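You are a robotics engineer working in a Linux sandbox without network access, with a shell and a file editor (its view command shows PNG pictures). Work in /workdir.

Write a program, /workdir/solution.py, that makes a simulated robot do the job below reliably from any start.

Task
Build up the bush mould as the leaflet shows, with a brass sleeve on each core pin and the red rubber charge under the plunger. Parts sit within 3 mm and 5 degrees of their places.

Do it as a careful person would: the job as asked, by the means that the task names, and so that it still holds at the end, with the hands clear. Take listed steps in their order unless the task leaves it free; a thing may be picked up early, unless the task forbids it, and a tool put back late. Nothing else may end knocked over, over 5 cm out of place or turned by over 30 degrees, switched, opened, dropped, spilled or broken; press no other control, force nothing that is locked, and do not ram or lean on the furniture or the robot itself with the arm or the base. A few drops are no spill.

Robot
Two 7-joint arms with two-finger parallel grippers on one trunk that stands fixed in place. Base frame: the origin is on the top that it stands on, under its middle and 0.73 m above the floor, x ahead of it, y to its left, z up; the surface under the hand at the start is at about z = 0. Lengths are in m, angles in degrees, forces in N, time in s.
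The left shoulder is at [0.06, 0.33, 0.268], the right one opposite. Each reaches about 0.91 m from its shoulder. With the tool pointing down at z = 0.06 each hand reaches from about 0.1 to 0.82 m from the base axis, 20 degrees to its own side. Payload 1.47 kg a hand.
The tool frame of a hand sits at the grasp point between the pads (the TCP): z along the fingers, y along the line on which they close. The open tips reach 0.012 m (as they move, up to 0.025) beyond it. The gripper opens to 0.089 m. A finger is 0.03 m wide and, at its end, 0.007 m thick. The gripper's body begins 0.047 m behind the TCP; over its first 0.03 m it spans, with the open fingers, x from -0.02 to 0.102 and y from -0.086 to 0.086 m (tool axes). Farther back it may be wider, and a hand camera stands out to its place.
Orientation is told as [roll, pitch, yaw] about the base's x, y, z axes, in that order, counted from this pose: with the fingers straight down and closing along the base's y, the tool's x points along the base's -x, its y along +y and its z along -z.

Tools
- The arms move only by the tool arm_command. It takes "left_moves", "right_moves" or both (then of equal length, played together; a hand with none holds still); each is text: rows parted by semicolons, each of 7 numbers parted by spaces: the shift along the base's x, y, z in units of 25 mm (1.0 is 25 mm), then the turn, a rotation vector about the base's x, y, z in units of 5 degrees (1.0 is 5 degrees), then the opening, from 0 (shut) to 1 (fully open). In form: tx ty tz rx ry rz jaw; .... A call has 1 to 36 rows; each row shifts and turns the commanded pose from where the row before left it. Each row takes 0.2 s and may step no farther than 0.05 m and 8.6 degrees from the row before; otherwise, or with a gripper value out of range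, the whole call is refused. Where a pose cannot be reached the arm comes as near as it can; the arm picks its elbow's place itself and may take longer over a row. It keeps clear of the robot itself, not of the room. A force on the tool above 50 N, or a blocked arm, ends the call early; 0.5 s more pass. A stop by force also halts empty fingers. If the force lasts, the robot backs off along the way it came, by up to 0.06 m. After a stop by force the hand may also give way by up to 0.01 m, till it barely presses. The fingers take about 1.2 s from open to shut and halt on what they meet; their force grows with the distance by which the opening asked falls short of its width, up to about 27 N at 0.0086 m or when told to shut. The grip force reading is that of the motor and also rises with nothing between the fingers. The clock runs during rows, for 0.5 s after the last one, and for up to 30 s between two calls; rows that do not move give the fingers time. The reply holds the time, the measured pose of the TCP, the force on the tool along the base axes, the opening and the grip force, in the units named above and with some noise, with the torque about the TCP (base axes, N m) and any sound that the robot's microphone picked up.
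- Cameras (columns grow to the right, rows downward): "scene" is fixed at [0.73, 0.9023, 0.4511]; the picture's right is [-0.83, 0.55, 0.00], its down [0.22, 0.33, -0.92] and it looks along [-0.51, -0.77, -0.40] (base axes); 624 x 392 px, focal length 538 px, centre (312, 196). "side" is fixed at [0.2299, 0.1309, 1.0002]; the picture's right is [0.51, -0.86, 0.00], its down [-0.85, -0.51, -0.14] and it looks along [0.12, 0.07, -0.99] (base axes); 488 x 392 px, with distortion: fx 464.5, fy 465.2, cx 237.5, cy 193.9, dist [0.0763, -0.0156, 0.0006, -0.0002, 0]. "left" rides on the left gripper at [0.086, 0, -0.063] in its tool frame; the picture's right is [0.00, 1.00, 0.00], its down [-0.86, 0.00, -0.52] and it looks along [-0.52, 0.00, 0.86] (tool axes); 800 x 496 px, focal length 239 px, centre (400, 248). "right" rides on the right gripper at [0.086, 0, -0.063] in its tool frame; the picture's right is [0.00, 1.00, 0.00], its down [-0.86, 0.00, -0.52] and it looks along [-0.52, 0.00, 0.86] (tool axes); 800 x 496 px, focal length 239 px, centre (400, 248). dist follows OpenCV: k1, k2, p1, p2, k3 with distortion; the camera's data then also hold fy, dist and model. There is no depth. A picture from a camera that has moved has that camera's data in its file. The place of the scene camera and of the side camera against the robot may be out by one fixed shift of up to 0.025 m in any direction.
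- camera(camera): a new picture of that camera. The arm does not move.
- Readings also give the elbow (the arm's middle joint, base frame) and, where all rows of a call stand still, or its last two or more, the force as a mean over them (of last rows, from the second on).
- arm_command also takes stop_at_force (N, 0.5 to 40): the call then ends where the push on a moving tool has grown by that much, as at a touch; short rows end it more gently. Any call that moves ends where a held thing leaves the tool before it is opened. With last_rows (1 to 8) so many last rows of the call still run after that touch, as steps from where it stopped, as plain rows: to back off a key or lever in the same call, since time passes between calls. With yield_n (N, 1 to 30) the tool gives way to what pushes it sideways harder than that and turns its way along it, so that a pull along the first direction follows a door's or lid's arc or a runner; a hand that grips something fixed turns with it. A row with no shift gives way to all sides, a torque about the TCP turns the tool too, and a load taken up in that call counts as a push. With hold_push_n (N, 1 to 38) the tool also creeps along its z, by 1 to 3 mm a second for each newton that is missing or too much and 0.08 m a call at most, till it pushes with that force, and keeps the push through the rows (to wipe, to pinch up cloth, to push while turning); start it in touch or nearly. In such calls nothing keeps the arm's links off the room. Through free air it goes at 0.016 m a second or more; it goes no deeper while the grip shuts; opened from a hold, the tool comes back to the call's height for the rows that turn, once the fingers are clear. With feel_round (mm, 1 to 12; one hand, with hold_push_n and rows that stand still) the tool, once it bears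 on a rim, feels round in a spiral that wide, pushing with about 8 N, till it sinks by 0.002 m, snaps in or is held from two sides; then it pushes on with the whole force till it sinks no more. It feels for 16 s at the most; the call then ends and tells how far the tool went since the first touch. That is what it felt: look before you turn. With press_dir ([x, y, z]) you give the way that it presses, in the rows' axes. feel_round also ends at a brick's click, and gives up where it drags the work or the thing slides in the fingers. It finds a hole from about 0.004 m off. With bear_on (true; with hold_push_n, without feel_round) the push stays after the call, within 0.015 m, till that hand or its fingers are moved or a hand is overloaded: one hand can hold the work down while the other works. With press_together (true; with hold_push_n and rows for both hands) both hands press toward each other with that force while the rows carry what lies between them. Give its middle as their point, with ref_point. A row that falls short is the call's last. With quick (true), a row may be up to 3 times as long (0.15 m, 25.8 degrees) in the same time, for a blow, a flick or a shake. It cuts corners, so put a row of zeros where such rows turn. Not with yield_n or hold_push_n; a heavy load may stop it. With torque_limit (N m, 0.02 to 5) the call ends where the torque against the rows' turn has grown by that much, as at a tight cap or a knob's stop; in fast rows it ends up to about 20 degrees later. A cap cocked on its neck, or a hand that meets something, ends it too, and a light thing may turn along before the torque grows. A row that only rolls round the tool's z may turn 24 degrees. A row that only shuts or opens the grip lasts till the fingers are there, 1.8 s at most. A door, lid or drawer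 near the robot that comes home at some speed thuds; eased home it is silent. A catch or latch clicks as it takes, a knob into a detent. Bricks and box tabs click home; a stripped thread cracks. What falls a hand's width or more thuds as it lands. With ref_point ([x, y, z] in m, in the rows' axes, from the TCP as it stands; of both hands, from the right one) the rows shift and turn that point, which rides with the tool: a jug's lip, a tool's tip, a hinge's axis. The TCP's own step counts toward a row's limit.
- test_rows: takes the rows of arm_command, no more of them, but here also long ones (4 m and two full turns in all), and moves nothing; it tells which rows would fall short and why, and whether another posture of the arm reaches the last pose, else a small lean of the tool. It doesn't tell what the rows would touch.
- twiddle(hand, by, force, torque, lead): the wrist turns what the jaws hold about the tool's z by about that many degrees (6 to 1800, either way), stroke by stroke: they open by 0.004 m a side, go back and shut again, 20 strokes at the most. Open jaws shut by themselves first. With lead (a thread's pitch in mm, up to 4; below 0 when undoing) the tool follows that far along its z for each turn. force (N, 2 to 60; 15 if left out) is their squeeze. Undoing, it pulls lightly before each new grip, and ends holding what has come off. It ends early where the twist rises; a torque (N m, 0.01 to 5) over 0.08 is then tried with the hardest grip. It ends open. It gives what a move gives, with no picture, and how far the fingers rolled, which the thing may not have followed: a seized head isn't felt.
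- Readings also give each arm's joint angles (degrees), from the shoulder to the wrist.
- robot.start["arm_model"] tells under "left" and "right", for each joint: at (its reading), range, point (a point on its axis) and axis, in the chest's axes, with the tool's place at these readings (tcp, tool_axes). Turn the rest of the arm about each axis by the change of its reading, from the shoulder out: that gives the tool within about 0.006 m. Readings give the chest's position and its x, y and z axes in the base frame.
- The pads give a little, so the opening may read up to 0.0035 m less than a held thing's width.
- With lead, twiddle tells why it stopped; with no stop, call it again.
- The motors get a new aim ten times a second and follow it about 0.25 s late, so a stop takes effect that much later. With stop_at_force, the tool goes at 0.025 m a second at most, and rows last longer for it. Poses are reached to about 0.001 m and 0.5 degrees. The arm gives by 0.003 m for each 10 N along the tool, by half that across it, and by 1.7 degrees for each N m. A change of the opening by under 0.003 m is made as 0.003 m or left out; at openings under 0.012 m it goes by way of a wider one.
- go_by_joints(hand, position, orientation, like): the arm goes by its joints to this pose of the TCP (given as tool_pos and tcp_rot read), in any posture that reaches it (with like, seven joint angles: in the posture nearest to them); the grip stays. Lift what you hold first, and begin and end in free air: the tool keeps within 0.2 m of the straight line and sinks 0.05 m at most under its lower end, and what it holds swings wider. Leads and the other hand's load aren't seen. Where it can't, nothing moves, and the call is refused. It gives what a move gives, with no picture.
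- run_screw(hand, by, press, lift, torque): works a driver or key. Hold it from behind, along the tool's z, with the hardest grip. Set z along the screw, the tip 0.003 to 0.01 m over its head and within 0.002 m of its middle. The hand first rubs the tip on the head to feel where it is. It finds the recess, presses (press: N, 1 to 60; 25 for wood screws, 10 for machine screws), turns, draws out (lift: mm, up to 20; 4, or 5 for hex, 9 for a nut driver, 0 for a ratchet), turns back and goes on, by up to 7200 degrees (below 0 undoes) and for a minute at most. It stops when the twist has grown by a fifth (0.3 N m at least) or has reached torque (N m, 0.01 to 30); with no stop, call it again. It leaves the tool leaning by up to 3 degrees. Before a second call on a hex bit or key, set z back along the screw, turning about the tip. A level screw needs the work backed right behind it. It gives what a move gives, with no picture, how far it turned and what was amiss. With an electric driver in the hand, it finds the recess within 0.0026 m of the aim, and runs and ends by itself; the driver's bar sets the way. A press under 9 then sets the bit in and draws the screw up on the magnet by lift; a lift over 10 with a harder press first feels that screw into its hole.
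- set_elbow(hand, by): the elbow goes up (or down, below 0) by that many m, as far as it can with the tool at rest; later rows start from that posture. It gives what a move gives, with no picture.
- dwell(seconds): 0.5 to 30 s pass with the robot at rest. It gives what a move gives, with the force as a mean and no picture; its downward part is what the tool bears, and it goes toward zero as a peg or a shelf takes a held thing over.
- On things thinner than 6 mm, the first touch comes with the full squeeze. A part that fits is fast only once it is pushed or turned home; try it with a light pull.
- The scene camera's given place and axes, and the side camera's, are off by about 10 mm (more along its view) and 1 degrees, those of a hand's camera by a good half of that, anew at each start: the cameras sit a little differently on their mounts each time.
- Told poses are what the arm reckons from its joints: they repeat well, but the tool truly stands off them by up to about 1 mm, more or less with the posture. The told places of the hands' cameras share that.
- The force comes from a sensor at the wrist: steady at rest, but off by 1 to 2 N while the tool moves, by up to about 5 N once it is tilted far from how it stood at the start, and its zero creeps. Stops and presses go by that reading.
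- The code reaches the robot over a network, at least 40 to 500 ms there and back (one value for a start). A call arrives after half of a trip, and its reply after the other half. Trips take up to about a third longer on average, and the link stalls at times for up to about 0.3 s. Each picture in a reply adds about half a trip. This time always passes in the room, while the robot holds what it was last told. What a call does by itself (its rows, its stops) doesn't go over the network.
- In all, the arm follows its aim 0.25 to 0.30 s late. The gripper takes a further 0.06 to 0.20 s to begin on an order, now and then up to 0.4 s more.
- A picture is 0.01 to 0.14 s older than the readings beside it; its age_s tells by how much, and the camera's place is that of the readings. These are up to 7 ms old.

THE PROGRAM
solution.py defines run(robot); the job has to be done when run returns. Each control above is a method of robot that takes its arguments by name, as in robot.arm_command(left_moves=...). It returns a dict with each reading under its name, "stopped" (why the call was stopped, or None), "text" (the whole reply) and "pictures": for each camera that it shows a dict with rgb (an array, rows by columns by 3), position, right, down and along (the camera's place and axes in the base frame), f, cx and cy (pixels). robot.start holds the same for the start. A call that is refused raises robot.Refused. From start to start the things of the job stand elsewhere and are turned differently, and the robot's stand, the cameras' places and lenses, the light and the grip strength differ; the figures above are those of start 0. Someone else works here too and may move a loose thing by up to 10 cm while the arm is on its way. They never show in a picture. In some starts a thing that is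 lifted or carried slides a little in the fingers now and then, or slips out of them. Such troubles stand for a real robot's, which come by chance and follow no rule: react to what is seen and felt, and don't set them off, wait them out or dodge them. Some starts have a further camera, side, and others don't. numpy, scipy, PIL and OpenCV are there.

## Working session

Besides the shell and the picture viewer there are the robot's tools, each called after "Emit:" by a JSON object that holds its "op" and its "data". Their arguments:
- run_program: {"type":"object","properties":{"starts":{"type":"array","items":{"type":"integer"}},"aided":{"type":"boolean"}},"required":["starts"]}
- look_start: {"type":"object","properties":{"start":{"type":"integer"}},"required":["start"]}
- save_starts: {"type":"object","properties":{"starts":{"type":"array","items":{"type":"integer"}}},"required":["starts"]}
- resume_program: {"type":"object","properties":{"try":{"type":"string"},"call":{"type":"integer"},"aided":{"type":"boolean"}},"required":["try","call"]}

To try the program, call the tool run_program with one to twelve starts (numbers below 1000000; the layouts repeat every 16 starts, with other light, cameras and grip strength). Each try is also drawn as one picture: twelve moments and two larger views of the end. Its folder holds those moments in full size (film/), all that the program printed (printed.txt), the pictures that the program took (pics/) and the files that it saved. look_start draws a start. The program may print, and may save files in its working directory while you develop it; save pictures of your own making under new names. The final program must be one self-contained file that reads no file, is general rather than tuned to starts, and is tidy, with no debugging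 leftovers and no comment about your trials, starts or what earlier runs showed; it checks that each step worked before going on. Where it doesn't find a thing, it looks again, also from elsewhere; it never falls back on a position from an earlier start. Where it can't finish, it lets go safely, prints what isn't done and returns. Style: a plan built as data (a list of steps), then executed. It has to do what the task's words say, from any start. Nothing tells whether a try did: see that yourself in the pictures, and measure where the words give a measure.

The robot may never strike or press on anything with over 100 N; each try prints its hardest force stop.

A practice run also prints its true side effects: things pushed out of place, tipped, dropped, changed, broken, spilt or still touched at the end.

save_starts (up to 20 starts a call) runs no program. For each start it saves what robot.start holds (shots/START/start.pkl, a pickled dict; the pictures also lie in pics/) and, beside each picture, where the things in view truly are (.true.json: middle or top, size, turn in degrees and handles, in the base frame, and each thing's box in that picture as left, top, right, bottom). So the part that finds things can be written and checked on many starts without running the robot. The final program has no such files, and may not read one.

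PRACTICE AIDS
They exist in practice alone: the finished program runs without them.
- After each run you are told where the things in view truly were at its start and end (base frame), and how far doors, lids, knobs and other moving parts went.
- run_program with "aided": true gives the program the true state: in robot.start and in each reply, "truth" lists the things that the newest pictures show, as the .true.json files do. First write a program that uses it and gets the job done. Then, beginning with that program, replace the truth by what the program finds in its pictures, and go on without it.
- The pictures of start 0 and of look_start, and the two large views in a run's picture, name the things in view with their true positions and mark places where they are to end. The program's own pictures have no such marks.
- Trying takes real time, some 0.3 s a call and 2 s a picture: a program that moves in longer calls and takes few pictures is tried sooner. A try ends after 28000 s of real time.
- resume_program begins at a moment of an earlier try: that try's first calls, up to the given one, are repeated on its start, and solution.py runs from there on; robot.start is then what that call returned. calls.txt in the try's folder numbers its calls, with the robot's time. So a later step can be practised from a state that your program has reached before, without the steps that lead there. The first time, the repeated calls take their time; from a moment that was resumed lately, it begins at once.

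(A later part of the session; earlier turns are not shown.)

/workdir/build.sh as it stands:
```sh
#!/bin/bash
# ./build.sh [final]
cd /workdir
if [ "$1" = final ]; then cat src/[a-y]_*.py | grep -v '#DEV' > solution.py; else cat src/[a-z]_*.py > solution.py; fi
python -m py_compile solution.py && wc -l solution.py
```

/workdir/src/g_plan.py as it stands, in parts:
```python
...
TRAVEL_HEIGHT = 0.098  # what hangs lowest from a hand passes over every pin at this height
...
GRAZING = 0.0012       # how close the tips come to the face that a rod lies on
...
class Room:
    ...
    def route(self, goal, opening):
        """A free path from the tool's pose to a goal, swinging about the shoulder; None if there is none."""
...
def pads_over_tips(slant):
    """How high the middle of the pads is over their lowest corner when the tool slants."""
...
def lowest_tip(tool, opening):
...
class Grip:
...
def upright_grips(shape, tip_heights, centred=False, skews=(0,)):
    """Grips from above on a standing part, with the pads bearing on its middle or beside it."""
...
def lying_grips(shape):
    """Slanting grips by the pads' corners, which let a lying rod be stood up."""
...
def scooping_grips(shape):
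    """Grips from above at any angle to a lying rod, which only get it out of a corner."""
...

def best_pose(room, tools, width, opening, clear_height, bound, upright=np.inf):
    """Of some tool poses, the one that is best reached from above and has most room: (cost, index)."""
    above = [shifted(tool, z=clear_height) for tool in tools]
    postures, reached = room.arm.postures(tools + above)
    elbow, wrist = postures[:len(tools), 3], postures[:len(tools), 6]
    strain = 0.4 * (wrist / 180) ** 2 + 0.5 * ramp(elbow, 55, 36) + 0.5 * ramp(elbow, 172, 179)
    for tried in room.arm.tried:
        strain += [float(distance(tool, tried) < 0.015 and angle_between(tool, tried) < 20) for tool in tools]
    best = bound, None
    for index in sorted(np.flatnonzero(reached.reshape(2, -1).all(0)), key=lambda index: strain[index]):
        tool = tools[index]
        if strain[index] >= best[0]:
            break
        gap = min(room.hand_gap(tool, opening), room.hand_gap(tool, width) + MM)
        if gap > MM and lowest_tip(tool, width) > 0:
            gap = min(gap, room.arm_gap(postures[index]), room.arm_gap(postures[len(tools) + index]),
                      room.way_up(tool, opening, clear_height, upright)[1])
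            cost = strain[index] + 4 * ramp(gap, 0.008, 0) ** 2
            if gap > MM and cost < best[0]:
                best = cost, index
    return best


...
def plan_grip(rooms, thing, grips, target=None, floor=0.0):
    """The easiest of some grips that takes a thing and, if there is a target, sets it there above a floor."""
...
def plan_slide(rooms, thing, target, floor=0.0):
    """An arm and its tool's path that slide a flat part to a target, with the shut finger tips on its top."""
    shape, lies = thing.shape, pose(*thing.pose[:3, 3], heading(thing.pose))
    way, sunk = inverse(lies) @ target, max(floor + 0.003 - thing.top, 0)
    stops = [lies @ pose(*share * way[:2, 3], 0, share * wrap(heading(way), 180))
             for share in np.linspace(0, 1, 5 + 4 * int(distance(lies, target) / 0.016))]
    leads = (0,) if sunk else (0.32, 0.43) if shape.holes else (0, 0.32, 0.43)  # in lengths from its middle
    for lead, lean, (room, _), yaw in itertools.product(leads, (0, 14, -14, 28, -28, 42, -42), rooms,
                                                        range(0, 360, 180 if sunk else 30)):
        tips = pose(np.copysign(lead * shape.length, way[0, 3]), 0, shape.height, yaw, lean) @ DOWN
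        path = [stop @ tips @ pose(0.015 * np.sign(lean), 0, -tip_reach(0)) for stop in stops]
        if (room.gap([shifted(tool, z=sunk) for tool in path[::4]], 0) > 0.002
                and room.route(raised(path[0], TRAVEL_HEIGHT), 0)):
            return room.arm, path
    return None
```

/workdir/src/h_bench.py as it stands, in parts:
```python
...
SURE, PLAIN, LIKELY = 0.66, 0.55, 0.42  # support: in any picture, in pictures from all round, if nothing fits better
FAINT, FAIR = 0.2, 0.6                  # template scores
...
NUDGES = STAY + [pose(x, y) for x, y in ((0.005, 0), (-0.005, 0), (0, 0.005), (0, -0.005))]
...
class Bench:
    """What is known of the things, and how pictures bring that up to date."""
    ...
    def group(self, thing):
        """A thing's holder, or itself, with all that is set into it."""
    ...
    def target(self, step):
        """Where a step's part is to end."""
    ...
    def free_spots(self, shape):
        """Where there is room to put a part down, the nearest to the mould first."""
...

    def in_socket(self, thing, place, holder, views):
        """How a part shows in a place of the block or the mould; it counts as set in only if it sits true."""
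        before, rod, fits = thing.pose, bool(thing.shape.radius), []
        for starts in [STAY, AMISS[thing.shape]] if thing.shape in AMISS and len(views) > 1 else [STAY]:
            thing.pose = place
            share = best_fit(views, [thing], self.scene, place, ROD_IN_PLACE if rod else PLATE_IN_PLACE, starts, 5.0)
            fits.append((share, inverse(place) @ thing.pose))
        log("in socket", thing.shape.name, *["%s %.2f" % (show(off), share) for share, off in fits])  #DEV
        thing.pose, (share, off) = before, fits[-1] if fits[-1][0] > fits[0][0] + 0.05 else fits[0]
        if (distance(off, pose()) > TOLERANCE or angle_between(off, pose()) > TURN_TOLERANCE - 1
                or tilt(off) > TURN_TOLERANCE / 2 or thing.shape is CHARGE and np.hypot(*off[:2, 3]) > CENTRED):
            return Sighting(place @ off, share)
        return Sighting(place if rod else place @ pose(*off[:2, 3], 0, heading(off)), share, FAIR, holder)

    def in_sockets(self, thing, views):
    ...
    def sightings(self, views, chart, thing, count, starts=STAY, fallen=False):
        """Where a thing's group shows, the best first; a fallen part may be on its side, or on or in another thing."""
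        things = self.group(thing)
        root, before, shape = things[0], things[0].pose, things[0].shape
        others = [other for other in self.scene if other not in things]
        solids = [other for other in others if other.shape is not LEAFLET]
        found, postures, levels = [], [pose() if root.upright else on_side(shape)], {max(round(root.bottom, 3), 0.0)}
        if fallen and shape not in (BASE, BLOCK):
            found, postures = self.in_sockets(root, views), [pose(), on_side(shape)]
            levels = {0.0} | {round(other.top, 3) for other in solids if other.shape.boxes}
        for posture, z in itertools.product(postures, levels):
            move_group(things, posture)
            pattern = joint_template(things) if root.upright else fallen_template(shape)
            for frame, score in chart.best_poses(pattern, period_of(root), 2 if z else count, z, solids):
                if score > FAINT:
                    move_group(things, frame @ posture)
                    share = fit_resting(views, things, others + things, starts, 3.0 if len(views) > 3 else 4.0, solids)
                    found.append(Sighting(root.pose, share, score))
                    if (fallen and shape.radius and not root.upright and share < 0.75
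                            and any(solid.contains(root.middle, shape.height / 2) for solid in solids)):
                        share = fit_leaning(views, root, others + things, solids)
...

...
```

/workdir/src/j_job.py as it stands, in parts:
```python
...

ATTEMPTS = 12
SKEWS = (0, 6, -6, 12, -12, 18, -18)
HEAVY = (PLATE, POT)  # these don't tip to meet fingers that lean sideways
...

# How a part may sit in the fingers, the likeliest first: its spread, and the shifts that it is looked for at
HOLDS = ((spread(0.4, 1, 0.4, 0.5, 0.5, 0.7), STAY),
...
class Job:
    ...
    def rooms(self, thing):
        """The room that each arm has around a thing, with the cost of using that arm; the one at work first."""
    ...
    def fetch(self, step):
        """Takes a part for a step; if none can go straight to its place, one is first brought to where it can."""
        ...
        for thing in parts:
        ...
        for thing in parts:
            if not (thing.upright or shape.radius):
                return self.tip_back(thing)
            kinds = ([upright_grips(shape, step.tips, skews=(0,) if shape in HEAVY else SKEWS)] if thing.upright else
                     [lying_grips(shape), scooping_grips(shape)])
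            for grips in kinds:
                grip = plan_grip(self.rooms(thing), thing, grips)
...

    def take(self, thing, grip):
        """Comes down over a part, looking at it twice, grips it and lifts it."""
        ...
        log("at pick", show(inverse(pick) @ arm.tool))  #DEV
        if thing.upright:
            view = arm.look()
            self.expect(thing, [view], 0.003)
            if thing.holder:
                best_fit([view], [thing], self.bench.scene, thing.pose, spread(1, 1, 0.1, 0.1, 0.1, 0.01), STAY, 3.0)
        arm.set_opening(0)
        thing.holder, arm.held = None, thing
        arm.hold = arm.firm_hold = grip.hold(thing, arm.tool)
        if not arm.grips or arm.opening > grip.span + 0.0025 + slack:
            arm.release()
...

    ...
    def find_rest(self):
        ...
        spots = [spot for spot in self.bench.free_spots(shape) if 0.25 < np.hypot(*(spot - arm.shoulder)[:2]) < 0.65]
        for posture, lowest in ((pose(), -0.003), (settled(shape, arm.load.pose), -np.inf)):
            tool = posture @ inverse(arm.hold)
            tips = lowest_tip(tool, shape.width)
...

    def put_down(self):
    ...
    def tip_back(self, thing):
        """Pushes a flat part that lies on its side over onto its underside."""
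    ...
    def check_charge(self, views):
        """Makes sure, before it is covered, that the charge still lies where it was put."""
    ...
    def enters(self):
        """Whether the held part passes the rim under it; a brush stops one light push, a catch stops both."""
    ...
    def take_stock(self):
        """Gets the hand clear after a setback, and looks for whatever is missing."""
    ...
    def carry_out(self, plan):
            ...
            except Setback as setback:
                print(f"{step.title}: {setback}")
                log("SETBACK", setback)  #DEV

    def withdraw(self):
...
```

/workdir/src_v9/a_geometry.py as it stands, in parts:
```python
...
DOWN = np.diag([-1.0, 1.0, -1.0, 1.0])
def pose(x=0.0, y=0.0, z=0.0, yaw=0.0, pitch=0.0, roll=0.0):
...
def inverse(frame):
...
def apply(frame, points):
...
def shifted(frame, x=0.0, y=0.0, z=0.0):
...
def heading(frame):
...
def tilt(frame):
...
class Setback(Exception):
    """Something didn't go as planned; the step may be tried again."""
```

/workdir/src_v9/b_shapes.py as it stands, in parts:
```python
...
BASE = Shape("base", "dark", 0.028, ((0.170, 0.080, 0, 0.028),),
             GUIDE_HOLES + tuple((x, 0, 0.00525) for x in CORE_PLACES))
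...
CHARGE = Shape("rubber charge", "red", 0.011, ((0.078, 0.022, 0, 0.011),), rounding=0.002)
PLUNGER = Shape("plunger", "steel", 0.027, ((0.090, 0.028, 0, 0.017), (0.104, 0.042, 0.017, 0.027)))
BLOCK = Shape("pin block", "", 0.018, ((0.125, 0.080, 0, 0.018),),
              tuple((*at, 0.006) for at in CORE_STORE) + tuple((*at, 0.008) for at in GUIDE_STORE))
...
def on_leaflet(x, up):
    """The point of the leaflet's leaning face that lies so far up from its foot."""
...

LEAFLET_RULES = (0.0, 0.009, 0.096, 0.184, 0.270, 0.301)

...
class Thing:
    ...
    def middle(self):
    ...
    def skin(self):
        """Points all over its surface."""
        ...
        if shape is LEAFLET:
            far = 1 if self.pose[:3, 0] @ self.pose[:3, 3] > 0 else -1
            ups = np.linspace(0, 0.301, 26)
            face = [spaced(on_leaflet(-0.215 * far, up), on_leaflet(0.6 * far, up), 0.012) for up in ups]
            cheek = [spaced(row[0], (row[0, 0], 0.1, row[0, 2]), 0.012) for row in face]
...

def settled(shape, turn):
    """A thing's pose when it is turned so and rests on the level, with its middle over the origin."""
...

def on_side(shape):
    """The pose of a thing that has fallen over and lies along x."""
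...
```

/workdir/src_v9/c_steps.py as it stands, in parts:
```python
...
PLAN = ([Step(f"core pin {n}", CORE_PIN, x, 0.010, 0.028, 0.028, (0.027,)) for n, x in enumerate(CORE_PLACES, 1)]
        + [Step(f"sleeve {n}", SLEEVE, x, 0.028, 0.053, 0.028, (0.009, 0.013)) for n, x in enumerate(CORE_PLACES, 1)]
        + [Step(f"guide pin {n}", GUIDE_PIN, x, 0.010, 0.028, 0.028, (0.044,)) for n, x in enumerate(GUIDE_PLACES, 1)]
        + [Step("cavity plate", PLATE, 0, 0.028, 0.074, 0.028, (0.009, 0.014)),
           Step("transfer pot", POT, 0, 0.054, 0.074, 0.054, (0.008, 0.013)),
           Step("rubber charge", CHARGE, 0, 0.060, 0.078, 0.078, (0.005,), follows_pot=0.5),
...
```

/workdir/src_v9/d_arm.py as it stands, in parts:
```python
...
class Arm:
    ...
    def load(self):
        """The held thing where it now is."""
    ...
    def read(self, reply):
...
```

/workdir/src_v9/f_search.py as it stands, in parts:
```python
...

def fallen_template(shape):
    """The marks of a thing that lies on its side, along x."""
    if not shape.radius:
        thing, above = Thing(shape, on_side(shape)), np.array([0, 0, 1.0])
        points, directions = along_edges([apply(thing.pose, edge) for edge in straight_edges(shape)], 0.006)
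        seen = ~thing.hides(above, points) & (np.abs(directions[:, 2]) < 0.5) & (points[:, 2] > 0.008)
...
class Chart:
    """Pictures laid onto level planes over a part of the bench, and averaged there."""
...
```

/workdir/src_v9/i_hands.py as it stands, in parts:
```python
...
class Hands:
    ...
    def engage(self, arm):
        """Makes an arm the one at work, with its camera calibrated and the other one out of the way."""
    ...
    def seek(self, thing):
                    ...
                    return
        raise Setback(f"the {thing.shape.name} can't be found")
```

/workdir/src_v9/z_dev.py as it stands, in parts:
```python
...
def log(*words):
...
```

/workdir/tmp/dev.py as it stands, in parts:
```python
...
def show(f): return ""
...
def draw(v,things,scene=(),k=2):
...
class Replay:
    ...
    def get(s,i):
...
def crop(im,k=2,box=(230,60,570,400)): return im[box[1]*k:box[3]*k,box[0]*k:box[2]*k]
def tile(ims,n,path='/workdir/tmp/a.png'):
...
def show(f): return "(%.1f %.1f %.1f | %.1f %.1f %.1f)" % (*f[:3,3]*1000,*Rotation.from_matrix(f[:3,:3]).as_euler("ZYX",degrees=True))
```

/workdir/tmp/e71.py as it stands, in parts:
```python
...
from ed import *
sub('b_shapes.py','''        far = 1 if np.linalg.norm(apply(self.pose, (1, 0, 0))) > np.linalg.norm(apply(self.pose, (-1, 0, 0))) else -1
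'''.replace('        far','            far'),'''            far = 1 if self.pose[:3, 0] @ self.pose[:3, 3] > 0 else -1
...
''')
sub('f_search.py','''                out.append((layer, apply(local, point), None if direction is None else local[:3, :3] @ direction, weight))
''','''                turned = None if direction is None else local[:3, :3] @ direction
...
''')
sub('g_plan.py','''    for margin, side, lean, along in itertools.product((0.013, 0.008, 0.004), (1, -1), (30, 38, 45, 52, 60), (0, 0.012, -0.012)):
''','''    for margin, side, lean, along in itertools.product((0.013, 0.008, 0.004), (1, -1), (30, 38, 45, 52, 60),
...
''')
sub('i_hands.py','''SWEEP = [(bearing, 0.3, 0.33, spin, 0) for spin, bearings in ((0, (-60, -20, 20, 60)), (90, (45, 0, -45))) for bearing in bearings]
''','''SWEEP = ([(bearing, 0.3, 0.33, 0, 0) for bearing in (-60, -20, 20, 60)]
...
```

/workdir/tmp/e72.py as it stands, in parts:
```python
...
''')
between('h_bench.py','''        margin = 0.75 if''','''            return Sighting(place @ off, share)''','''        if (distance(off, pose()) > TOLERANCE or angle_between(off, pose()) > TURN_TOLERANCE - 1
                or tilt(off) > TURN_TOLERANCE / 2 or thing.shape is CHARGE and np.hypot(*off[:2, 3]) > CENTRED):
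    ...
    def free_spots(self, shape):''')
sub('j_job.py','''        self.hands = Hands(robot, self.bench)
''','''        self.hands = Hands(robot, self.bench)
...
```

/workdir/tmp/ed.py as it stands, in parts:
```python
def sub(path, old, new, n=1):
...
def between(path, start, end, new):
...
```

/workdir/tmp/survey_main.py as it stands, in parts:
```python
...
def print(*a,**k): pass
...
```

View /workdir/tmp/scenes16.png

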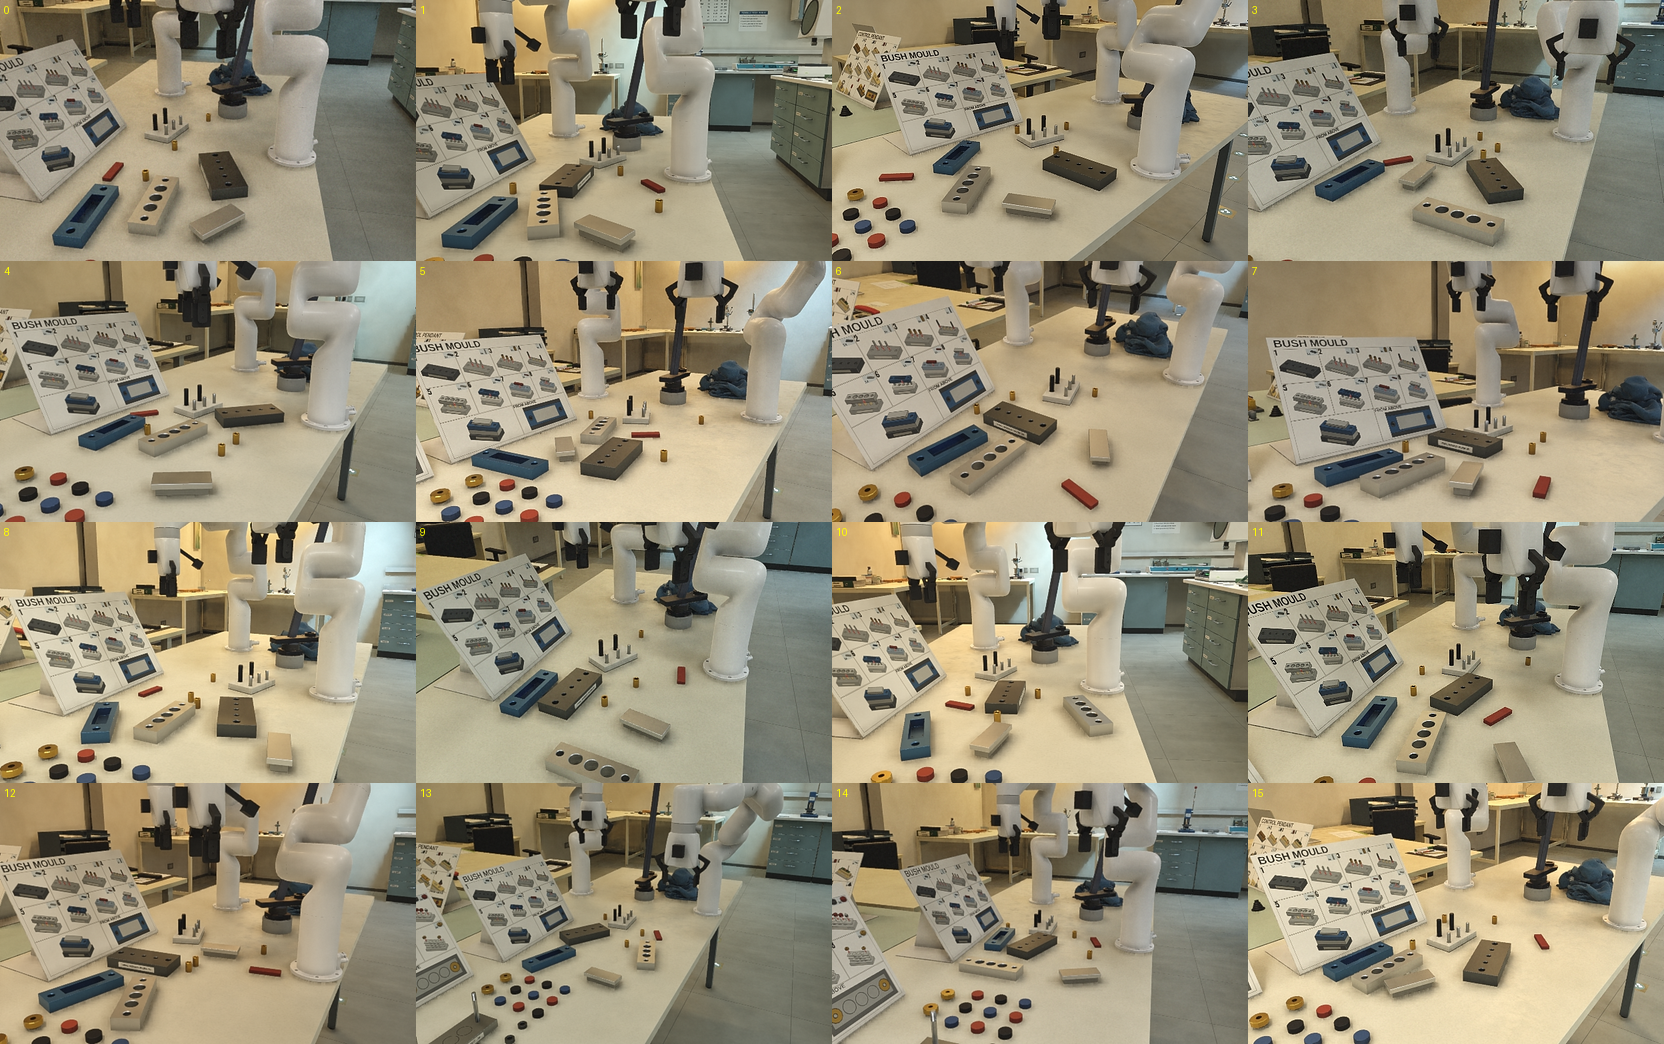

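```bash
cd /workdir; cp -r src src_v10; python - <<'E'
import sys; sys.path.insert(0,'tmp')
from ed import *
between('b_shapes.py','def on_side(shape):',None,'''def fallen_postures(shape):
    """How a part that has fallen over can lie along x: on its side and, if it has a head, on that."""
    if shape.radius:
        return [settled(shape, pose(pitch=90))]
    foot, head = shape.boxes[0], shape.boxes[-1]
    side = np.degrees(np.arctan2(head[2] or 1, (head[1] - foot[1]) / 2))
    return [settled(shape, pose(roll=roll)) for roll in ([side] if head is foot else [side, 180])]


''')
sub('f_search.py','''def fallen_template(shape):
    """The marks of a thing that lies on its side, along x."""
    if not shape.radius:
        thing, above = Thing(shape, on_side(shape)), np.array([0, 0, 1.0])
''','''def fallen_template(thing):
    """The marks of a fallen part that lies over the origin, along x."""
    shape, above = thing.shape, np.array([0, 0, 1.0])
    if not shape.radius:
''')
sub('h_bench.py','''        found, postures, levels = [], [pose() if root.upright else on_side(shape)], {max(round(root.bottom, 3), 0.0)}
        if fallen and shape not in (BASE, BLOCK):
            found, postures = self.in_sockets(root, views), [pose(), on_side(shape)]
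''','''        found, postures, levels = [], [pose()], {max(round(root.bottom, 3), 0.0)}
        if not root.upright:
            postures = [min(fallen_postures(shape), key=lambda posture: abs(tilt(posture) - tilt(before)))]
        if fallen and shape not in (BASE, BLOCK):
            found, postures = self.in_sockets(root, views), [pose()] + fallen_postures(shape)
''')
sub('h_bench.py','else fallen_template(shape)','else fallen_template(root)')
sub('h_bench.py','a fallen part may be on its side, or on or in another thing','a fallen part may lie any way up, on or in another thing')
sub('h_bench.py','''    def in_socket(self, thing, place, holder, views):''','''    def is_behind_leaflet(self, place):
        """Whether a place lies where the leaflet hides what else may stand about."""
        x, y, _ = apply(inverse(self.leaflet.pose), place[:3, 3])
        return x * far_end(self.leaflet.pose) > -0.215 and y > on_leaflet(x, 0)[1]

    def in_socket(self, thing, place, holder, views):''')
sub('b_shapes.py','''LEAFLET_RULES = (''','''def far_end(frame):
    """Which way along its x a thing runs away from the robot: 1 or -1."""
    return 1 if frame[:3, 0] @ frame[:3, 3] > 0 else -1


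LEAFLET_RULES = (''')
sub('b_shapes.py','''            far = 1 if self.pose[:3, 0] @ self.pose[:3, 3] > 0 else -1
            ups = np.linspace(0, 0.301, 26)
''','''            far, ups = far_end(self.pose), np.linspace(0, 0.301, 26)
''')
sub('h_bench.py','''                if score > FAINT:
''','''                if score > FAINT and not (fallen and self.is_behind_leaflet(frame)):
''')
sub('g_plan.py','''def best_pose(room,''','''def upending_grips(shape):
    """Slanting grips by the pads' corners on the head of a part that is upside down, to stand it on its end."""
    grips = []
    for margin, side, slant in itertools.product((0.008, 0.004), (1, -1), (35, 42, 50, 57)):
        pads = pose(-side * 0.012, 0, shape.height - GRAZING - pads_over_tips(slant), pitch=side * slant)
        grips.append(Grip(pads, shape.width, margin, 100 * (0.008 - margin) + ((slant - 50) / 15) ** 2))
    return grips


def best_pose(room,''')
sub('g_plan.py','lies = thing.shape, pose(*thing.pose[:3, 3], heading(thing.pose))','lies = thing.shape, pose(*thing.middle[:2], thing.bottom, heading(thing.pose))')
sub('j_job.py','''            if not (thing.upright or shape.radius):
                return self.tip_back(thing)
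            kinds = ([upright_grips(shape, step.tips, skews=(0,) if shape in HEAVY else SKEWS)] if thing.upright else
                     [lying_grips(shape), scooping_grips(shape)])
''','''            if thing.upright:
                kinds = [upright_grips(shape, step.tips, skews=(0,) if shape in HEAVY else SKEWS)]
            elif shape.radius:
                kinds = [lying_grips(shape), scooping_grips(shape)]
            elif tilt(thing.pose) > 160:
                kinds = [upending_grips(shape)]
            else:
                return self.tip_back(thing)
''')
sub('j_job.py','''        for posture, lowest in ((pose(), -0.003), (settled(shape, arm.load.pose), -np.inf)):
''','''        postures = [(posture, -0.003) for posture in [pose()] + TOPPLING.get(shape, [])]
        for posture, lowest in postures + [(settled(shape, arm.load.pose), -np.inf)]:
''')
sub('j_job.py','''# How a part may sit in the fingers''','''# Stood on either end like this, the plunger tips onto its underside
TOPPLING = {PLUNGER: [shifted(settled(PLUNGER, pose(pitch=80 * end)), 0.04 * end) for end in (1, -1)]}

# How a part may sit in the fingers''')
E
grep -n on_side src/*.py; python - <<'E'
exec(open('/workdir/tmp/dev.py').read())
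for end in (1,-1):
    t=Thing(PLUNGER,shifted(settled(PLUNGER,pose(pitch=80*end)),0.04*end))
    s=t.skin(); print(end,'contact',s[s[:,2].argmin()],'middle',t.middle,'underside faces',-t.pose[:3,2])
R=Replay('042_start2015')
V=[R.get(i)[0] for i in (64,65,66)]; sc=R.get(64)[1]
for v in V: v.arm=V[0].arm if False else v.arm
b=Bench(); free=list(b.things)
for t in sc:
    o=next(x for x in free if x.shape is t.shape); free.remove(o); o.pose=t.pose; o.holder={BASE:b.base,BLOCK:b.block}[t.holder.shape] if t.holder else None
b.missing=free; print([t.shape.name for t in free])
pl=free[0]; pl.pose=pose(.7,.09)
t0=time.time()
ch=Chart(V,(pl.middle[:2]-.2,pl.middle[:2]+.2),0.0015)
for f in b.sightings(V,ch,pl,5,NUDGES,fallen=True)[:5]: print(show(f.pose),round(f.support,2),round(f.score,2))
V=[R.get(i)[0] for i in (67,68,69)]
ch=Chart(V,(np.array([.714,-.017]),np.array([.774,.043])),0.0015)
F=b.sightings(V,ch,pl,2,NUDGES,fallen=True)
for f in F[:5]: print('close',show(f.pose),round(f.support,2),round(f.score,2))
print(time.time()-t0)
pl.pose=F[0].pose
tile([crop(draw(v,[pl]),2,(250,100,550,330)) for v in V],3)
E
```

```text
1 contact [ 0.052 -0.019  0.   ] middle [0.04  0.    0.051] underside faces [-0.985 -0.    -0.174]
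-1 contact [-0.052 -0.019  0.   ] middle [-0.04   0.     0.051] underside faces [ 0.985  0.    -0.174]
['plunger']
(744.6 13.0 27.0 | 136.7 0.0 180.0) 0.69 0.59
(541.3 150.4 71.0 | 22.0 0.0 0.0) 0.34 0.6
(749.8 9.1 -0.0 | 139.8 0.0 0.0) 0.37 0.55
(744.0 24.0 0.0 | 136.8 0.0 0.0) 0.38 0.5
(512.8 -22.1 18.0 | 1.5 0.0 0.0) 0.27 0.53
close (743.6 12.5 27.0 | 136.8 0.0 180.0) 0.62 0.6
close (542.7 150.3 71.0 | 22.1 0.0 0.0) 0.42 0.6
close (746.9 18.7 0.0 | 136.6 0.0 0.0) 0.37 0.6
close (737.9 5.8 12.9 | 136.5 -0.0 67.6) 0.38 0.29
close (757.8 8.4 -0.0 | 136.6 0.0 0.0) 0.18 0.54
51.653061866760254
```

View /workdir/tmp/a.png

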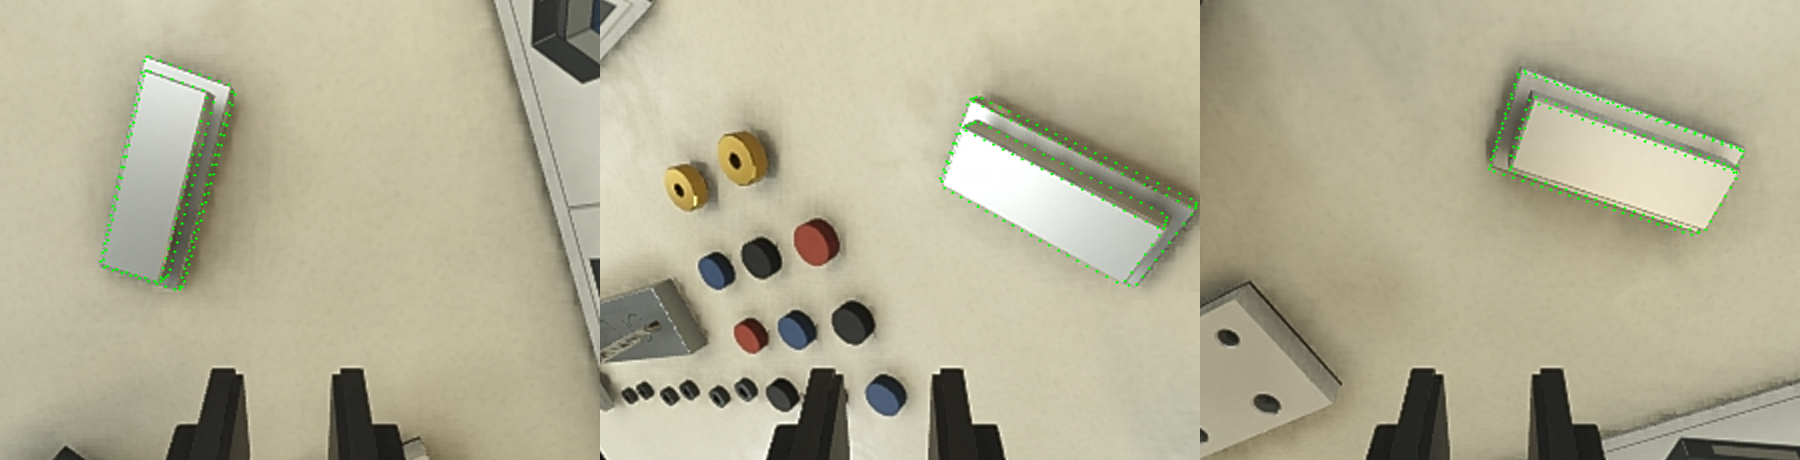

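```bash
cd /workdir; python - <<'E'
import sys; sys.path.insert(0,'tmp')
from ed import *
sub('a_geometry.py','''    """Something didn't go as planned; the step may be tried again."""
''','''    """Something didn't go as planned; the step may be tried again."""


class Lost(Setback):
    """A thing wasn't found anywhere on the bench."""
''')
sub('i_hands.py','''raise Setback(f"the {thing.shape.name} can't be found")''','''raise Lost(f"the {thing.shape.name} can't be found")''')
sub('j_job.py','''                print(f"{step.title}: {setback}")
''','''                print(f"{step.title}: {setback}")
                attempts[step] += SEARCH_COST if isinstance(setback, Lost) else 0
''')
sub('j_job.py','''ATTEMPTS = 12
''','''ATTEMPTS, SEARCH_COST = 12, 5  # attempts at a step, and how many of them a vain search uses up
''')
E
python tmp/resume.py 042_start2015 "SETBACK the part has slipped"; cat >> solution.py <<'E'


def HOOK(job):
    job.bench.missing = [t for t in job.bench.missing]
    for t in job.bench.missing: t.pose = pose(.68, .09)
    print([t.shape.name for t in job.bench.missing])
E
grep -n "1124\|1126" runs/042*/calls.txt | cut -c1-120
```

```text
2105 solution.py
try 042_start2015 call 424 time 1124.4
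424:424 1124.4 s arm_command
425:425 1126.2 s arm_command
1124:1124 3659.6 s camera
1126:1126 3663.3 s arm_command
```

Emit:
{"op": "resume_program", "data": {"try": "042_start2015", "call": 425}}

```text
start 2015: the program ran to its end; ended at 1281 s after 49 calls; force stops 0; side effects: none; picture: runs/043_start2015/film.png
truly, at the start (base frame, m): mould base middle [0.541, 0.151, 0.014], turned 21.0 degrees; core pin middle [0.529, 0.013, 0.026], turned 91.0 degrees; core pin middle [0.487, 0.012, 0.026], turned 91.0 degrees; core pin middle [0.445, 0.011, 0.026], turned 91.0 degrees; guide pin middle [0.516, -0.033, 0.036], turned 91.0 degrees; guide pin middle [0.46, -0.035, 0.036], turned 91.0 degrees; brass sleeve middle [0.594, -0.06, 0.013], turned 82.0 degrees; brass sleeve middle [0.312, 0.016, 0.013], turned -114.0 degrees; brass sleeve middle [0.402, -0.113, 0.013], turned 113.0 degrees; cavity plate middle [0.721, -0.008, 0.013], turned 180.0 degrees; transfer pot middle [0.735, -0.102, 0.012], turned -1.0 degrees; rubber charge middle [0.347, 0.194, 0.006], turned 43.0 degrees; mould plunger middle [0.733, 0.075, 0.014], turned 157.0 degrees; pin block middle [0.487, -0.011, 0.009], turned -179.0 degrees; mould leaflet middle [0.645, -0.255, 0.133], turned 178.0 degrees
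truly, at the end (base frame, m): mould base middle [0.541, 0.15, 0.014], turned 22.0 degrees; core pin middle [0.509, 0.138, 0.032], turned 145.0 degrees; core pin middle [0.541, 0.15, 0.032], turned 123.0 degrees; core pin middle [0.572, 0.163, 0.032], turned 125.0 degrees; guide pin middle [0.477, 0.126, 0.042], turned 78.0 degrees; guide pin middle [0.606, 0.176, 0.042], turned 123.0 degrees; brass sleeve middle [0.509, 0.138, 0.041], turned 134.0 degrees; brass sleeve middle [0.541, 0.15, 0.041], turned -46.0 degrees; brass sleeve middle [0.572, 0.163, 0.041], turned 166.0 degrees; cavity plate middle [0.541, 0.151, 0.041], turned -159.0 degrees; transfer pot middle [0.542, 0.151, 0.066], turned 21.0 degrees; rubber charge middle [0.542, 0.153, 0.065], turned 21.0 degrees; mould plunger middle [0.542, 0.151, 0.084], turned 21.0 degrees
['plunger']
left: []
```

```bash
cd /workdir; cut -c1-170 runs/043*/log.txt | grep -v "^    view" | head -70
```

```text
    0.0 l (416.5 447.3 349.5 | -0.1 0.1 0.2) F[0.0, 0.0, 0.0] T[0.0, 0.0, 0.0] w88.7 g0 j[27, 117, 152] 
    0.0 r (386.8 63.8 343.7 | 0.0 0.0 0.0) F[0.0, 0.0, 0.0] T[0.0, 0.0, 0.0] w88.7 g0 j[6, 90, -129] 
    1124.0 l (560.0 62.5 145.3 | -159.3 28.3 0.3) F[-0.8, -0.7, -1.8] T[0.07, -0.01, 0.02] w42.0 g28 j[-12, 118, 82] 
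    1124.0 r (312.5 -396.8 396.8 | 165.3 -0.1 0.0) F[-0.1, 0.2, -0.5] T[-0.02, -0.01, -0.01] w30.0 g0 j[-1, 123, 0] 
    1127.1 l (639.8 41.0 179.7 | 158.9 -0.2 -0.3) F[-0.8, -0.6, 0.4] T[0.08, -0.13, -0.01] w42.0 g0 j[5, 70, 7] 
    1131.3 l (707.4 100.4 171.7 | 68.8 -0.1 -15.0) F[-0.9, -0.7, 0.6] T[0.12, -0.1, 0.02] w42.0 g0 j[21, 82, -83] 
    1138.1 l (616.4 93.2 161.3 | -111.1 0.2 0.1) F[-0.8, -0.6, 0.7] T[0.09, -0.13, -0.01] w42.0 g0 j[-11, 88, 88] 
in socket plunger (1.6 -0.4 -0.2 | 0.5 -0.0 -0.1) 0.21 (-0.3 -1.6 3.1 | 1.8 3.9 -0.1) 0.28
seek plunger [582, 63, 13]u 0.73*0.64 [544, 151, 88]u 0.28*0.60 [593, 78, 13]u 0.31*0.48
    1172.0 l (537.2 18.4 178.9 | 153.0 0.2 0.1) F[-0.7, -0.5, 0.6] T[0.07, -0.11, 0.0] w42.0 g0 j[7, 97, 8] 
    1175.9 l (644.7 53.2 159.5 | 63.1 -0.2 -0.0) F[-1.0, -0.5, 0.8] T[0.06, -0.16, -0.01] w42.0 g0 j[19, 73, -85] 
    1182.0 l (519.6 72.2 159.6 | -117.4 0.1 0.0) F[-0.8, -0.4, 0.8] T[0.06, -0.11, -0.01] w42.0 g0 j[-6, 110, 91] 
   doubt base 0.63 (541.9 151.8 0.0 | 21.6 0.0 0.0)
   search base [542, 152, 14]u 0.63*0.56 [567, 162, 14]u 0.29*0.35 [517, 142, 14]u 0.27*0.37
in socket plunger (0.3 1.3 -1.6 | 0.1 -0.1 0.8) 0.16 (0.0 -0.5 4.0 | 1.3 4.6 -0.1) 0.15
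close plunger [583, 63, 13]u 0.82*0.78 [574, 69, 18]l 0.35*0.35 [555, 89, 18]l 0.25*0.41
grip left 1.08 (-11.5 0.0 23.8 | 0.0 -7.0 0.0) 0.042 0.056 0
    1210.2 l (573.9 52.4 124.3 | 54.0 -7.2 -0.2) F[-0.8, -0.5, 0.5] T[0.06, -0.12, -0.01] w56.1 g0 j[17, 98, -84] 
    1213.9 l (575.2 52.1 66.3 | 54.0 -7.2 -0.2) F[-0.8, -0.7, 0.7] T[0.09, -0.12, -0.01] w56.1 g0 j[16, 100, -82] 
    1217.0 l (575.7 52.0 39.2 | 53.9 -6.8 0.3) F[-0.8, -0.7, 0.8] T[0.08, -0.1, -0.02] w56.1 g0 j[15, 99, -81] 
at pick (0.2 -0.3 0.4 | 0.3 0.2 -0.3)
    1219.1 l (575.6 52.1 39.2 | 53.9 -6.8 0.4) F[-0.7, -0.5, 1.0] T[0.09, -0.08, -0.01] w42.0 g27 j[15, 99, -81] 
    1222.0 l (575.5 51.9 136.8 | 54.0 -6.8 0.4) F[-0.7, -0.6, -1.7] T[0.05, -0.08, -0.01] w42.0 g27 j[18, 96, -85] 
hold (0.69, '(-0.1 -0.3 -0.1 | 0.4 0.5 -0.0)') (0.7, '(-0.3 -0.3 0.2 | 0.2 0.8 -0.0)') (0.74, '(-0.8 -0.2 0.6 | 0.1 0.9 -0.1)')
    1227.5 l (587.3 73.8 142.8 | -158.9 -7.3 -0.2) F[-0.8, -0.4, -1.7] T[0.07, -0.17, -0.01] w42.0 g28 j[-3, 88, 42] 
hold (0.74, '(-0.1 -0.4 -0.1 | 0.3 0.2 0.0)') (0.74, '(-0.1 -0.4 -0.3 | 0.2 0.3 -0.0)') (0.72, '(-0.8 -0.2 0.9 | 0.2 1.3 -0.0)')
    1230.4 l (522.0 240.9 142.0 | -158.5 -7.2 -0.1) F[-0.6, -0.6, -1.6] T[0.08, -0.14, -0.01] w42.0 g28 j[-8, 118, 27] 
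hold (0.7, '(-0.2 -0.4 0.0 | 0.4 -0.0 0.0)') (0.72, '(-0.1 -0.5 -0.3 | 0.2 0.3 0.0)') (0.73, '(-1.1 -0.2 0.5 | 0.2 0.7 0.0)')
in socket rubber charge (1.9 1.5 0.9 | -0.1 0.1 0.0) 0.85 (2.4 1.5 0.9 | -0.1 0.1 -0.0) 0.85
    1233.2 l (554.4 156.6 142.0 | -158.8 -6.7 -0.1) F[-0.8, -0.6, -1.7] T[0.09, -0.16, -0.01] w42.0 g27 j[-4, 106, 35] 
    1234.8 l (555.2 156.8 129.6 | -158.9 -6.7 -0.1) F[-0.8, -0.7, -1.6] T[0.11, -0.18, -0.01] w42.0 g28 j[-7, 106, 34] 
hold (0.76, '(-0.2 -0.3 -0.1 | 0.4 0.1 0.0)') (0.78, '(-0.2 -0.4 -0.2 | 0.3 0.3 0.0)') (0.79, '(-0.4 -0.4 -0.0 | 0.4 0.5 0.0)')
    1237.1 l (555.3 156.4 119.7 | -158.4 -6.6 -0.1) F[-0.7, -0.7, -1.7] T[0.12, -0.16, -0.02] w42.0 g27 j[-7, 107, 34] 
    1238.7 l (554.7 156.7 120.7 | -158.9 -7.0 0.1) F[-0.7, -0.5, -1.5] T[0.08, -0.15, -0.02] w42.0 g28 j[-7, 107, 34] 
at mouth (0.0, 0.0) (-0.2 -0.1 -0.4 | 0.2 -0.1 -0.1)
    1242.4 l (554.2 156.7 115.2 | -158.9 -7.1 0.0) F[-1.3, -0.9, -1.3] T[0.09, -0.13, -0.01] w42.0 g28 j[-7, 107, 34] stopped in row 15 (left hand): the force on the tool
    1244.0 l (554.6 156.9 115.6 | -158.9 -7.0 0.0) F[-0.8, -0.7, -1.2] T[0.1, -0.15, -0.02] w42.0 g28 j[-7, 107, 34] stopped in row 5 (left hand): the force on the tool c
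    1245.2 l (554.5 156.8 120.5 | -158.9 -7.0 0.1) F[-1.0, -0.7, -1.6] T[0.1, -0.19, -0.01] w42.0 g27 j[-7, 107, 34] 
    1246.7 l (553.8 156.0 128.9 | -158.9 -7.0 0.1) F[-1.0, -0.6, -1.8] T[0.09, -0.2, -0.02] w42.0 g28 j[-7, 107, 34] 
hold (0.77, '(-0.2 -0.3 -0.0 | 0.4 0.1 0.0)') (0.78, '(-0.2 -0.4 -0.2 | 0.3 0.4 0.0)') (0.79, '(-0.4 -0.4 0.0 | 0.4 0.5 0.0)')
    1248.7 l (553.8 155.9 120.6 | -158.4 -6.5 -0.1) F[-1.1, -0.5, -1.7] T[0.08, -0.22, -0.02] w42.0 g27 j[-7, 108, 35] 
at mouth (-0.0013, 0.0) (0.0 0.3 -0.4 | -0.3 0.4 0.0)
    1252.5 l (553.5 156.0 114.0 | -158.4 -6.5 -0.1) F[-1.0, -0.5, -1.5] T[0.07, -0.18, -0.01] w42.0 g28 j[-7, 108, 35] stopped in row 16 (left hand): the force on the too
    1254.0 l (553.3 155.8 113.6 | -158.4 -6.5 -0.1) F[-1.5, -0.6, -0.5] T[0.06, -0.16, -0.04] w42.0 g28 j[-7, 108, 35] 
    1256.2 l (553.9 155.6 109.2 | -158.5 -7.0 -0.1) F[-2.7, 0.4, 5.0] T[0.04, 0.18, -0.1] w42.0 g27 j[-6, 108, 34] 
underside at 8 0.07
before release (-1.4 -0.6 -1.0 | -179.8 -0.1 -0.1)
    1258.3 l (553.6 155.8 109.3 | -158.5 -7.1 -0.1) F[-0.9, -0.6, 0.6] T[0.08, -0.15, -0.03] w51.7 g0 j[-6, 108, 34] 
    1261.1 l (553.6 155.3 146.3 | -158.5 -6.6 -0.3) F[-0.8, -0.5, 0.6] T[0.07, -0.13, -0.02] w51.7 g0 j[-7, 106, 35] 
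    1263.8 l (502.0 102.8 244.0 | 159.8 -0.1 0.3) F[-0.9, -0.7, 0.5] T[0.11, -0.14, 0.0] w51.7 g0 j[0, 109, 7] 
    1267.7 l (605.2 149.9 224.2 | 69.7 0.3 0.0) F[-0.8, -0.7, 0.7] T[0.1, -0.14, -0.01] w51.7 g0 j[5, 91, -91] 
    1274.1 l (478.4 153.7 224.7 | -110.3 -0.1 0.0) F[-0.7, -0.6, 0.6] T[0.08, -0.11, 0.0] w51.7 g0 j[-2, 120, 92] 
in socket plunger (0.6 0.1 -0.1 | -0.3 -0.3 0.6) 0.83 (0.9 0.1 0.5 | -0.4 -1.3 0.6) 0.78
==== done: plunger
    1281.3 l (187.0 601.6 399.4 | -115.2 -0.3 0.1) F[-0.9, -0.7, 0.6] T[0.1, -0.13, -0.01] w51.7 g0 j[-35, 116, 30] 
```

View /workdir/runs/043_start2015/film.png

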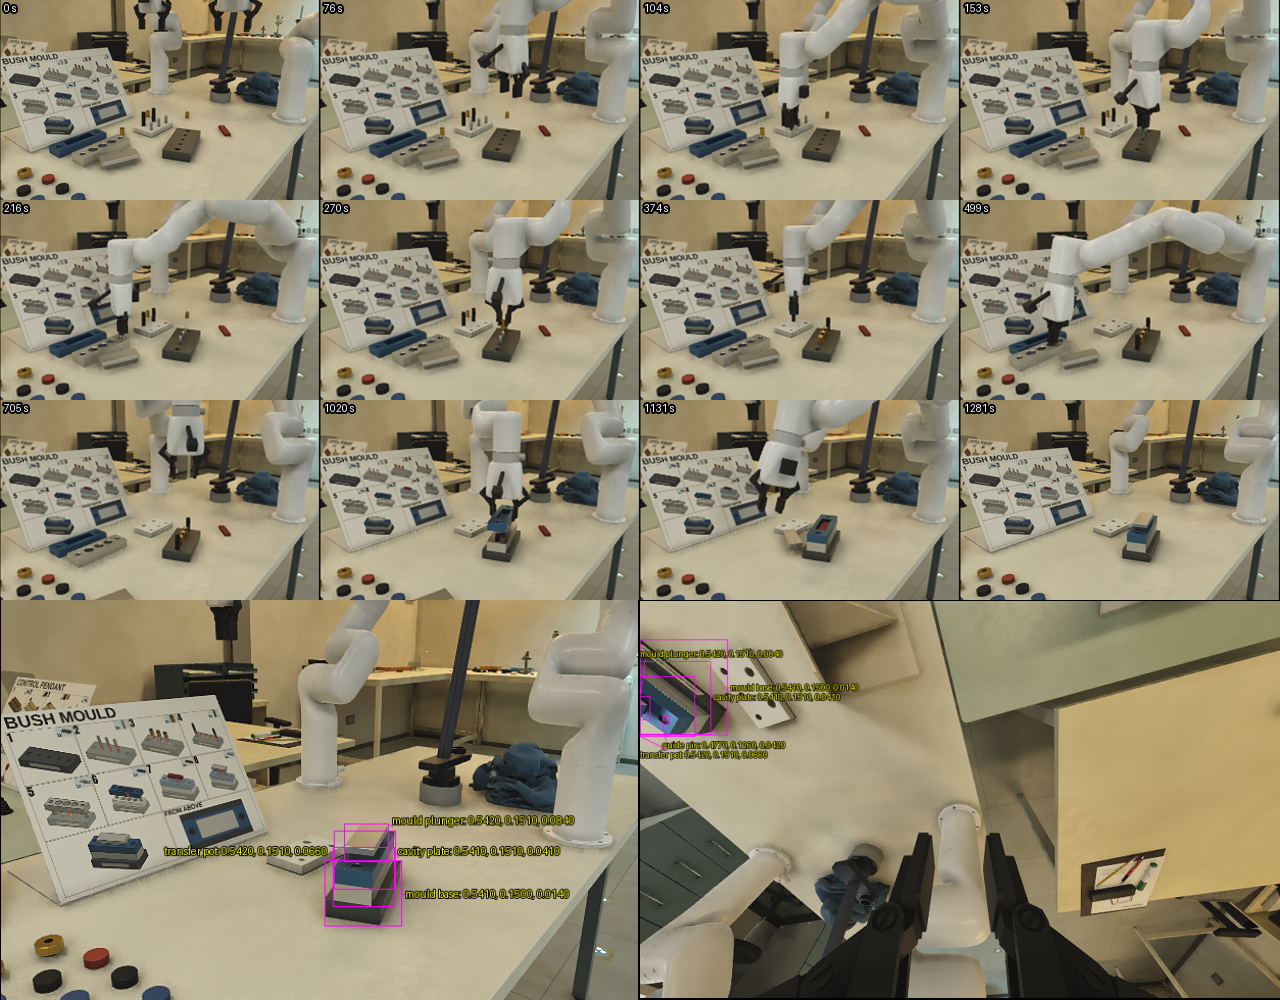

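```bash
cd /workdir; python - <<'E'
import sys; sys.path.insert(0,'tmp')
from ed import *
between('j_job.py','    def check_charge(self, views):','    def enters(self):','''    def check_charge(self, views):
        """Makes sure, before it is covered, that the charge still lies in its place."""
        bench = self.bench
        for thing, step in itertools.product(bench.group(bench.base), PLAN):
            if thing.shape is step.shape is CHARGE:
                seen = bench.in_socket(thing, thing.pose, bench.base, views)
                if seen.support > PLAIN and np.hypot(*(seen.pose - bench.target(step))[:2, 3]) > 0.0025:
                    thing.holder, thing.pose = None, seen.pose
                    raise Setback("the rubber charge has shifted")

''')
E
cat > tmp/hook_flip.py <<'E'
def HOOK(job):
    bench, hands = job.bench, job.hands
    pl = next(t for t in bench.things if t.shape is PLUNGER)
    hands.engage(hands.left)
    real = job.find_rest
    def rest_as(postures, skip):
        def find():
            arm, room = hands.arm, hands.room(hands.arm)
            spots = [s for s in bench.free_spots(PLUNGER) if 0.25 < np.hypot(*(s - arm.shoulder)[:2]) < 0.6]
            for spot in spots[skip:] + spots[:skip]:
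                for posture in postures:
                    tool = posture @ inverse(arm.hold); tips = lowest_tip(tool, .042)
                    if tips < -0.01: continue
                    tools = [pose(*spot[:2], max(0, .001 - tips), yaw) @ tool for yaw in range(0, 360, 20)]
                    i = best_pose(room, tools, .042, arm.opening + .009, TRAVEL_HEIGHT, 1.5)[1]
                    if i is not None and hands.route(shifted(tools[i], z=TRAVEL_HEIGHT)): return tools[i]
            raise Setback("hook: nowhere")
        return find
    def state(tag):
        job.take_stock(); print(tag, show(pl.pose)); log("STATE", tag, show(pl.pose))
    def right_it():
        for _ in range(4):
            if pl.upright: return
            try:
                job.fetch(PLAN[-1])
            except Setback as s: print("  setback", s)
            state("  after fetch")
    for n, kind in enumerate(KINDS):
        try:
            if kind == "flip":
                grips = [Grip(pose(-side * .012, 0, .012 + pads_over_tips(58), pitch=-side * -58) @ DOWN, .042, .007, 0) for side in (1, -1)]
                postures = [shifted(settled(PLUNGER, pose(pitch=118 * e)), -.04 * e) for e in (1, -1)]
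            else:
                grips = [Grip(pose(0, 0, .020 + pads_over_tips(0)) @ DOWN, .042, .007, 0)]
                postures = [shifted(settled(PLUNGER, pose(roll=52 * e)), z=0) for e in (1, -1)]
            grip = plan_grip(job.rooms(pl), pl, grips)
            if not grip: print("hook: no grip"); continue
            job.take(pl, grip)
            job.find_rest = rest_as(postures, 9 * n)
            job.put_down()
        except Setback as s: print("hook:", s)
        job.find_rest = real
        if hands.arm.held and hands.arm.grips: job.put_down()
        state(kind)
        right_it()
KINDS = ["flip", "flip", "side"]
E
python tmp/harness.py 1 0 tmp/hook_flip.py
```

```text
2106 solution.py
```

```bash
cd /workdir; sed -i 's/Grip(pose(-side \* .012, 0, .012 + pads_over_tips(58), pitch=-side \* -58)/Grip(pose(side * .012, 0, .012 + pads_over_tips(58), pitch=side * 58)/' tmp/hook_flip.py; grep -n "pitch=side" tmp/hook_flip.py; python tmp/harness.py 1 0 tmp/hook_flip.py
```

```text
31:                grips = [Grip(pose(side * .012, 0, .012 + pads_over_tips(58), pitch=side * 58) @ DOWN, .042, .007, 0) for side in (1, -1)]
2106 solution.py
```

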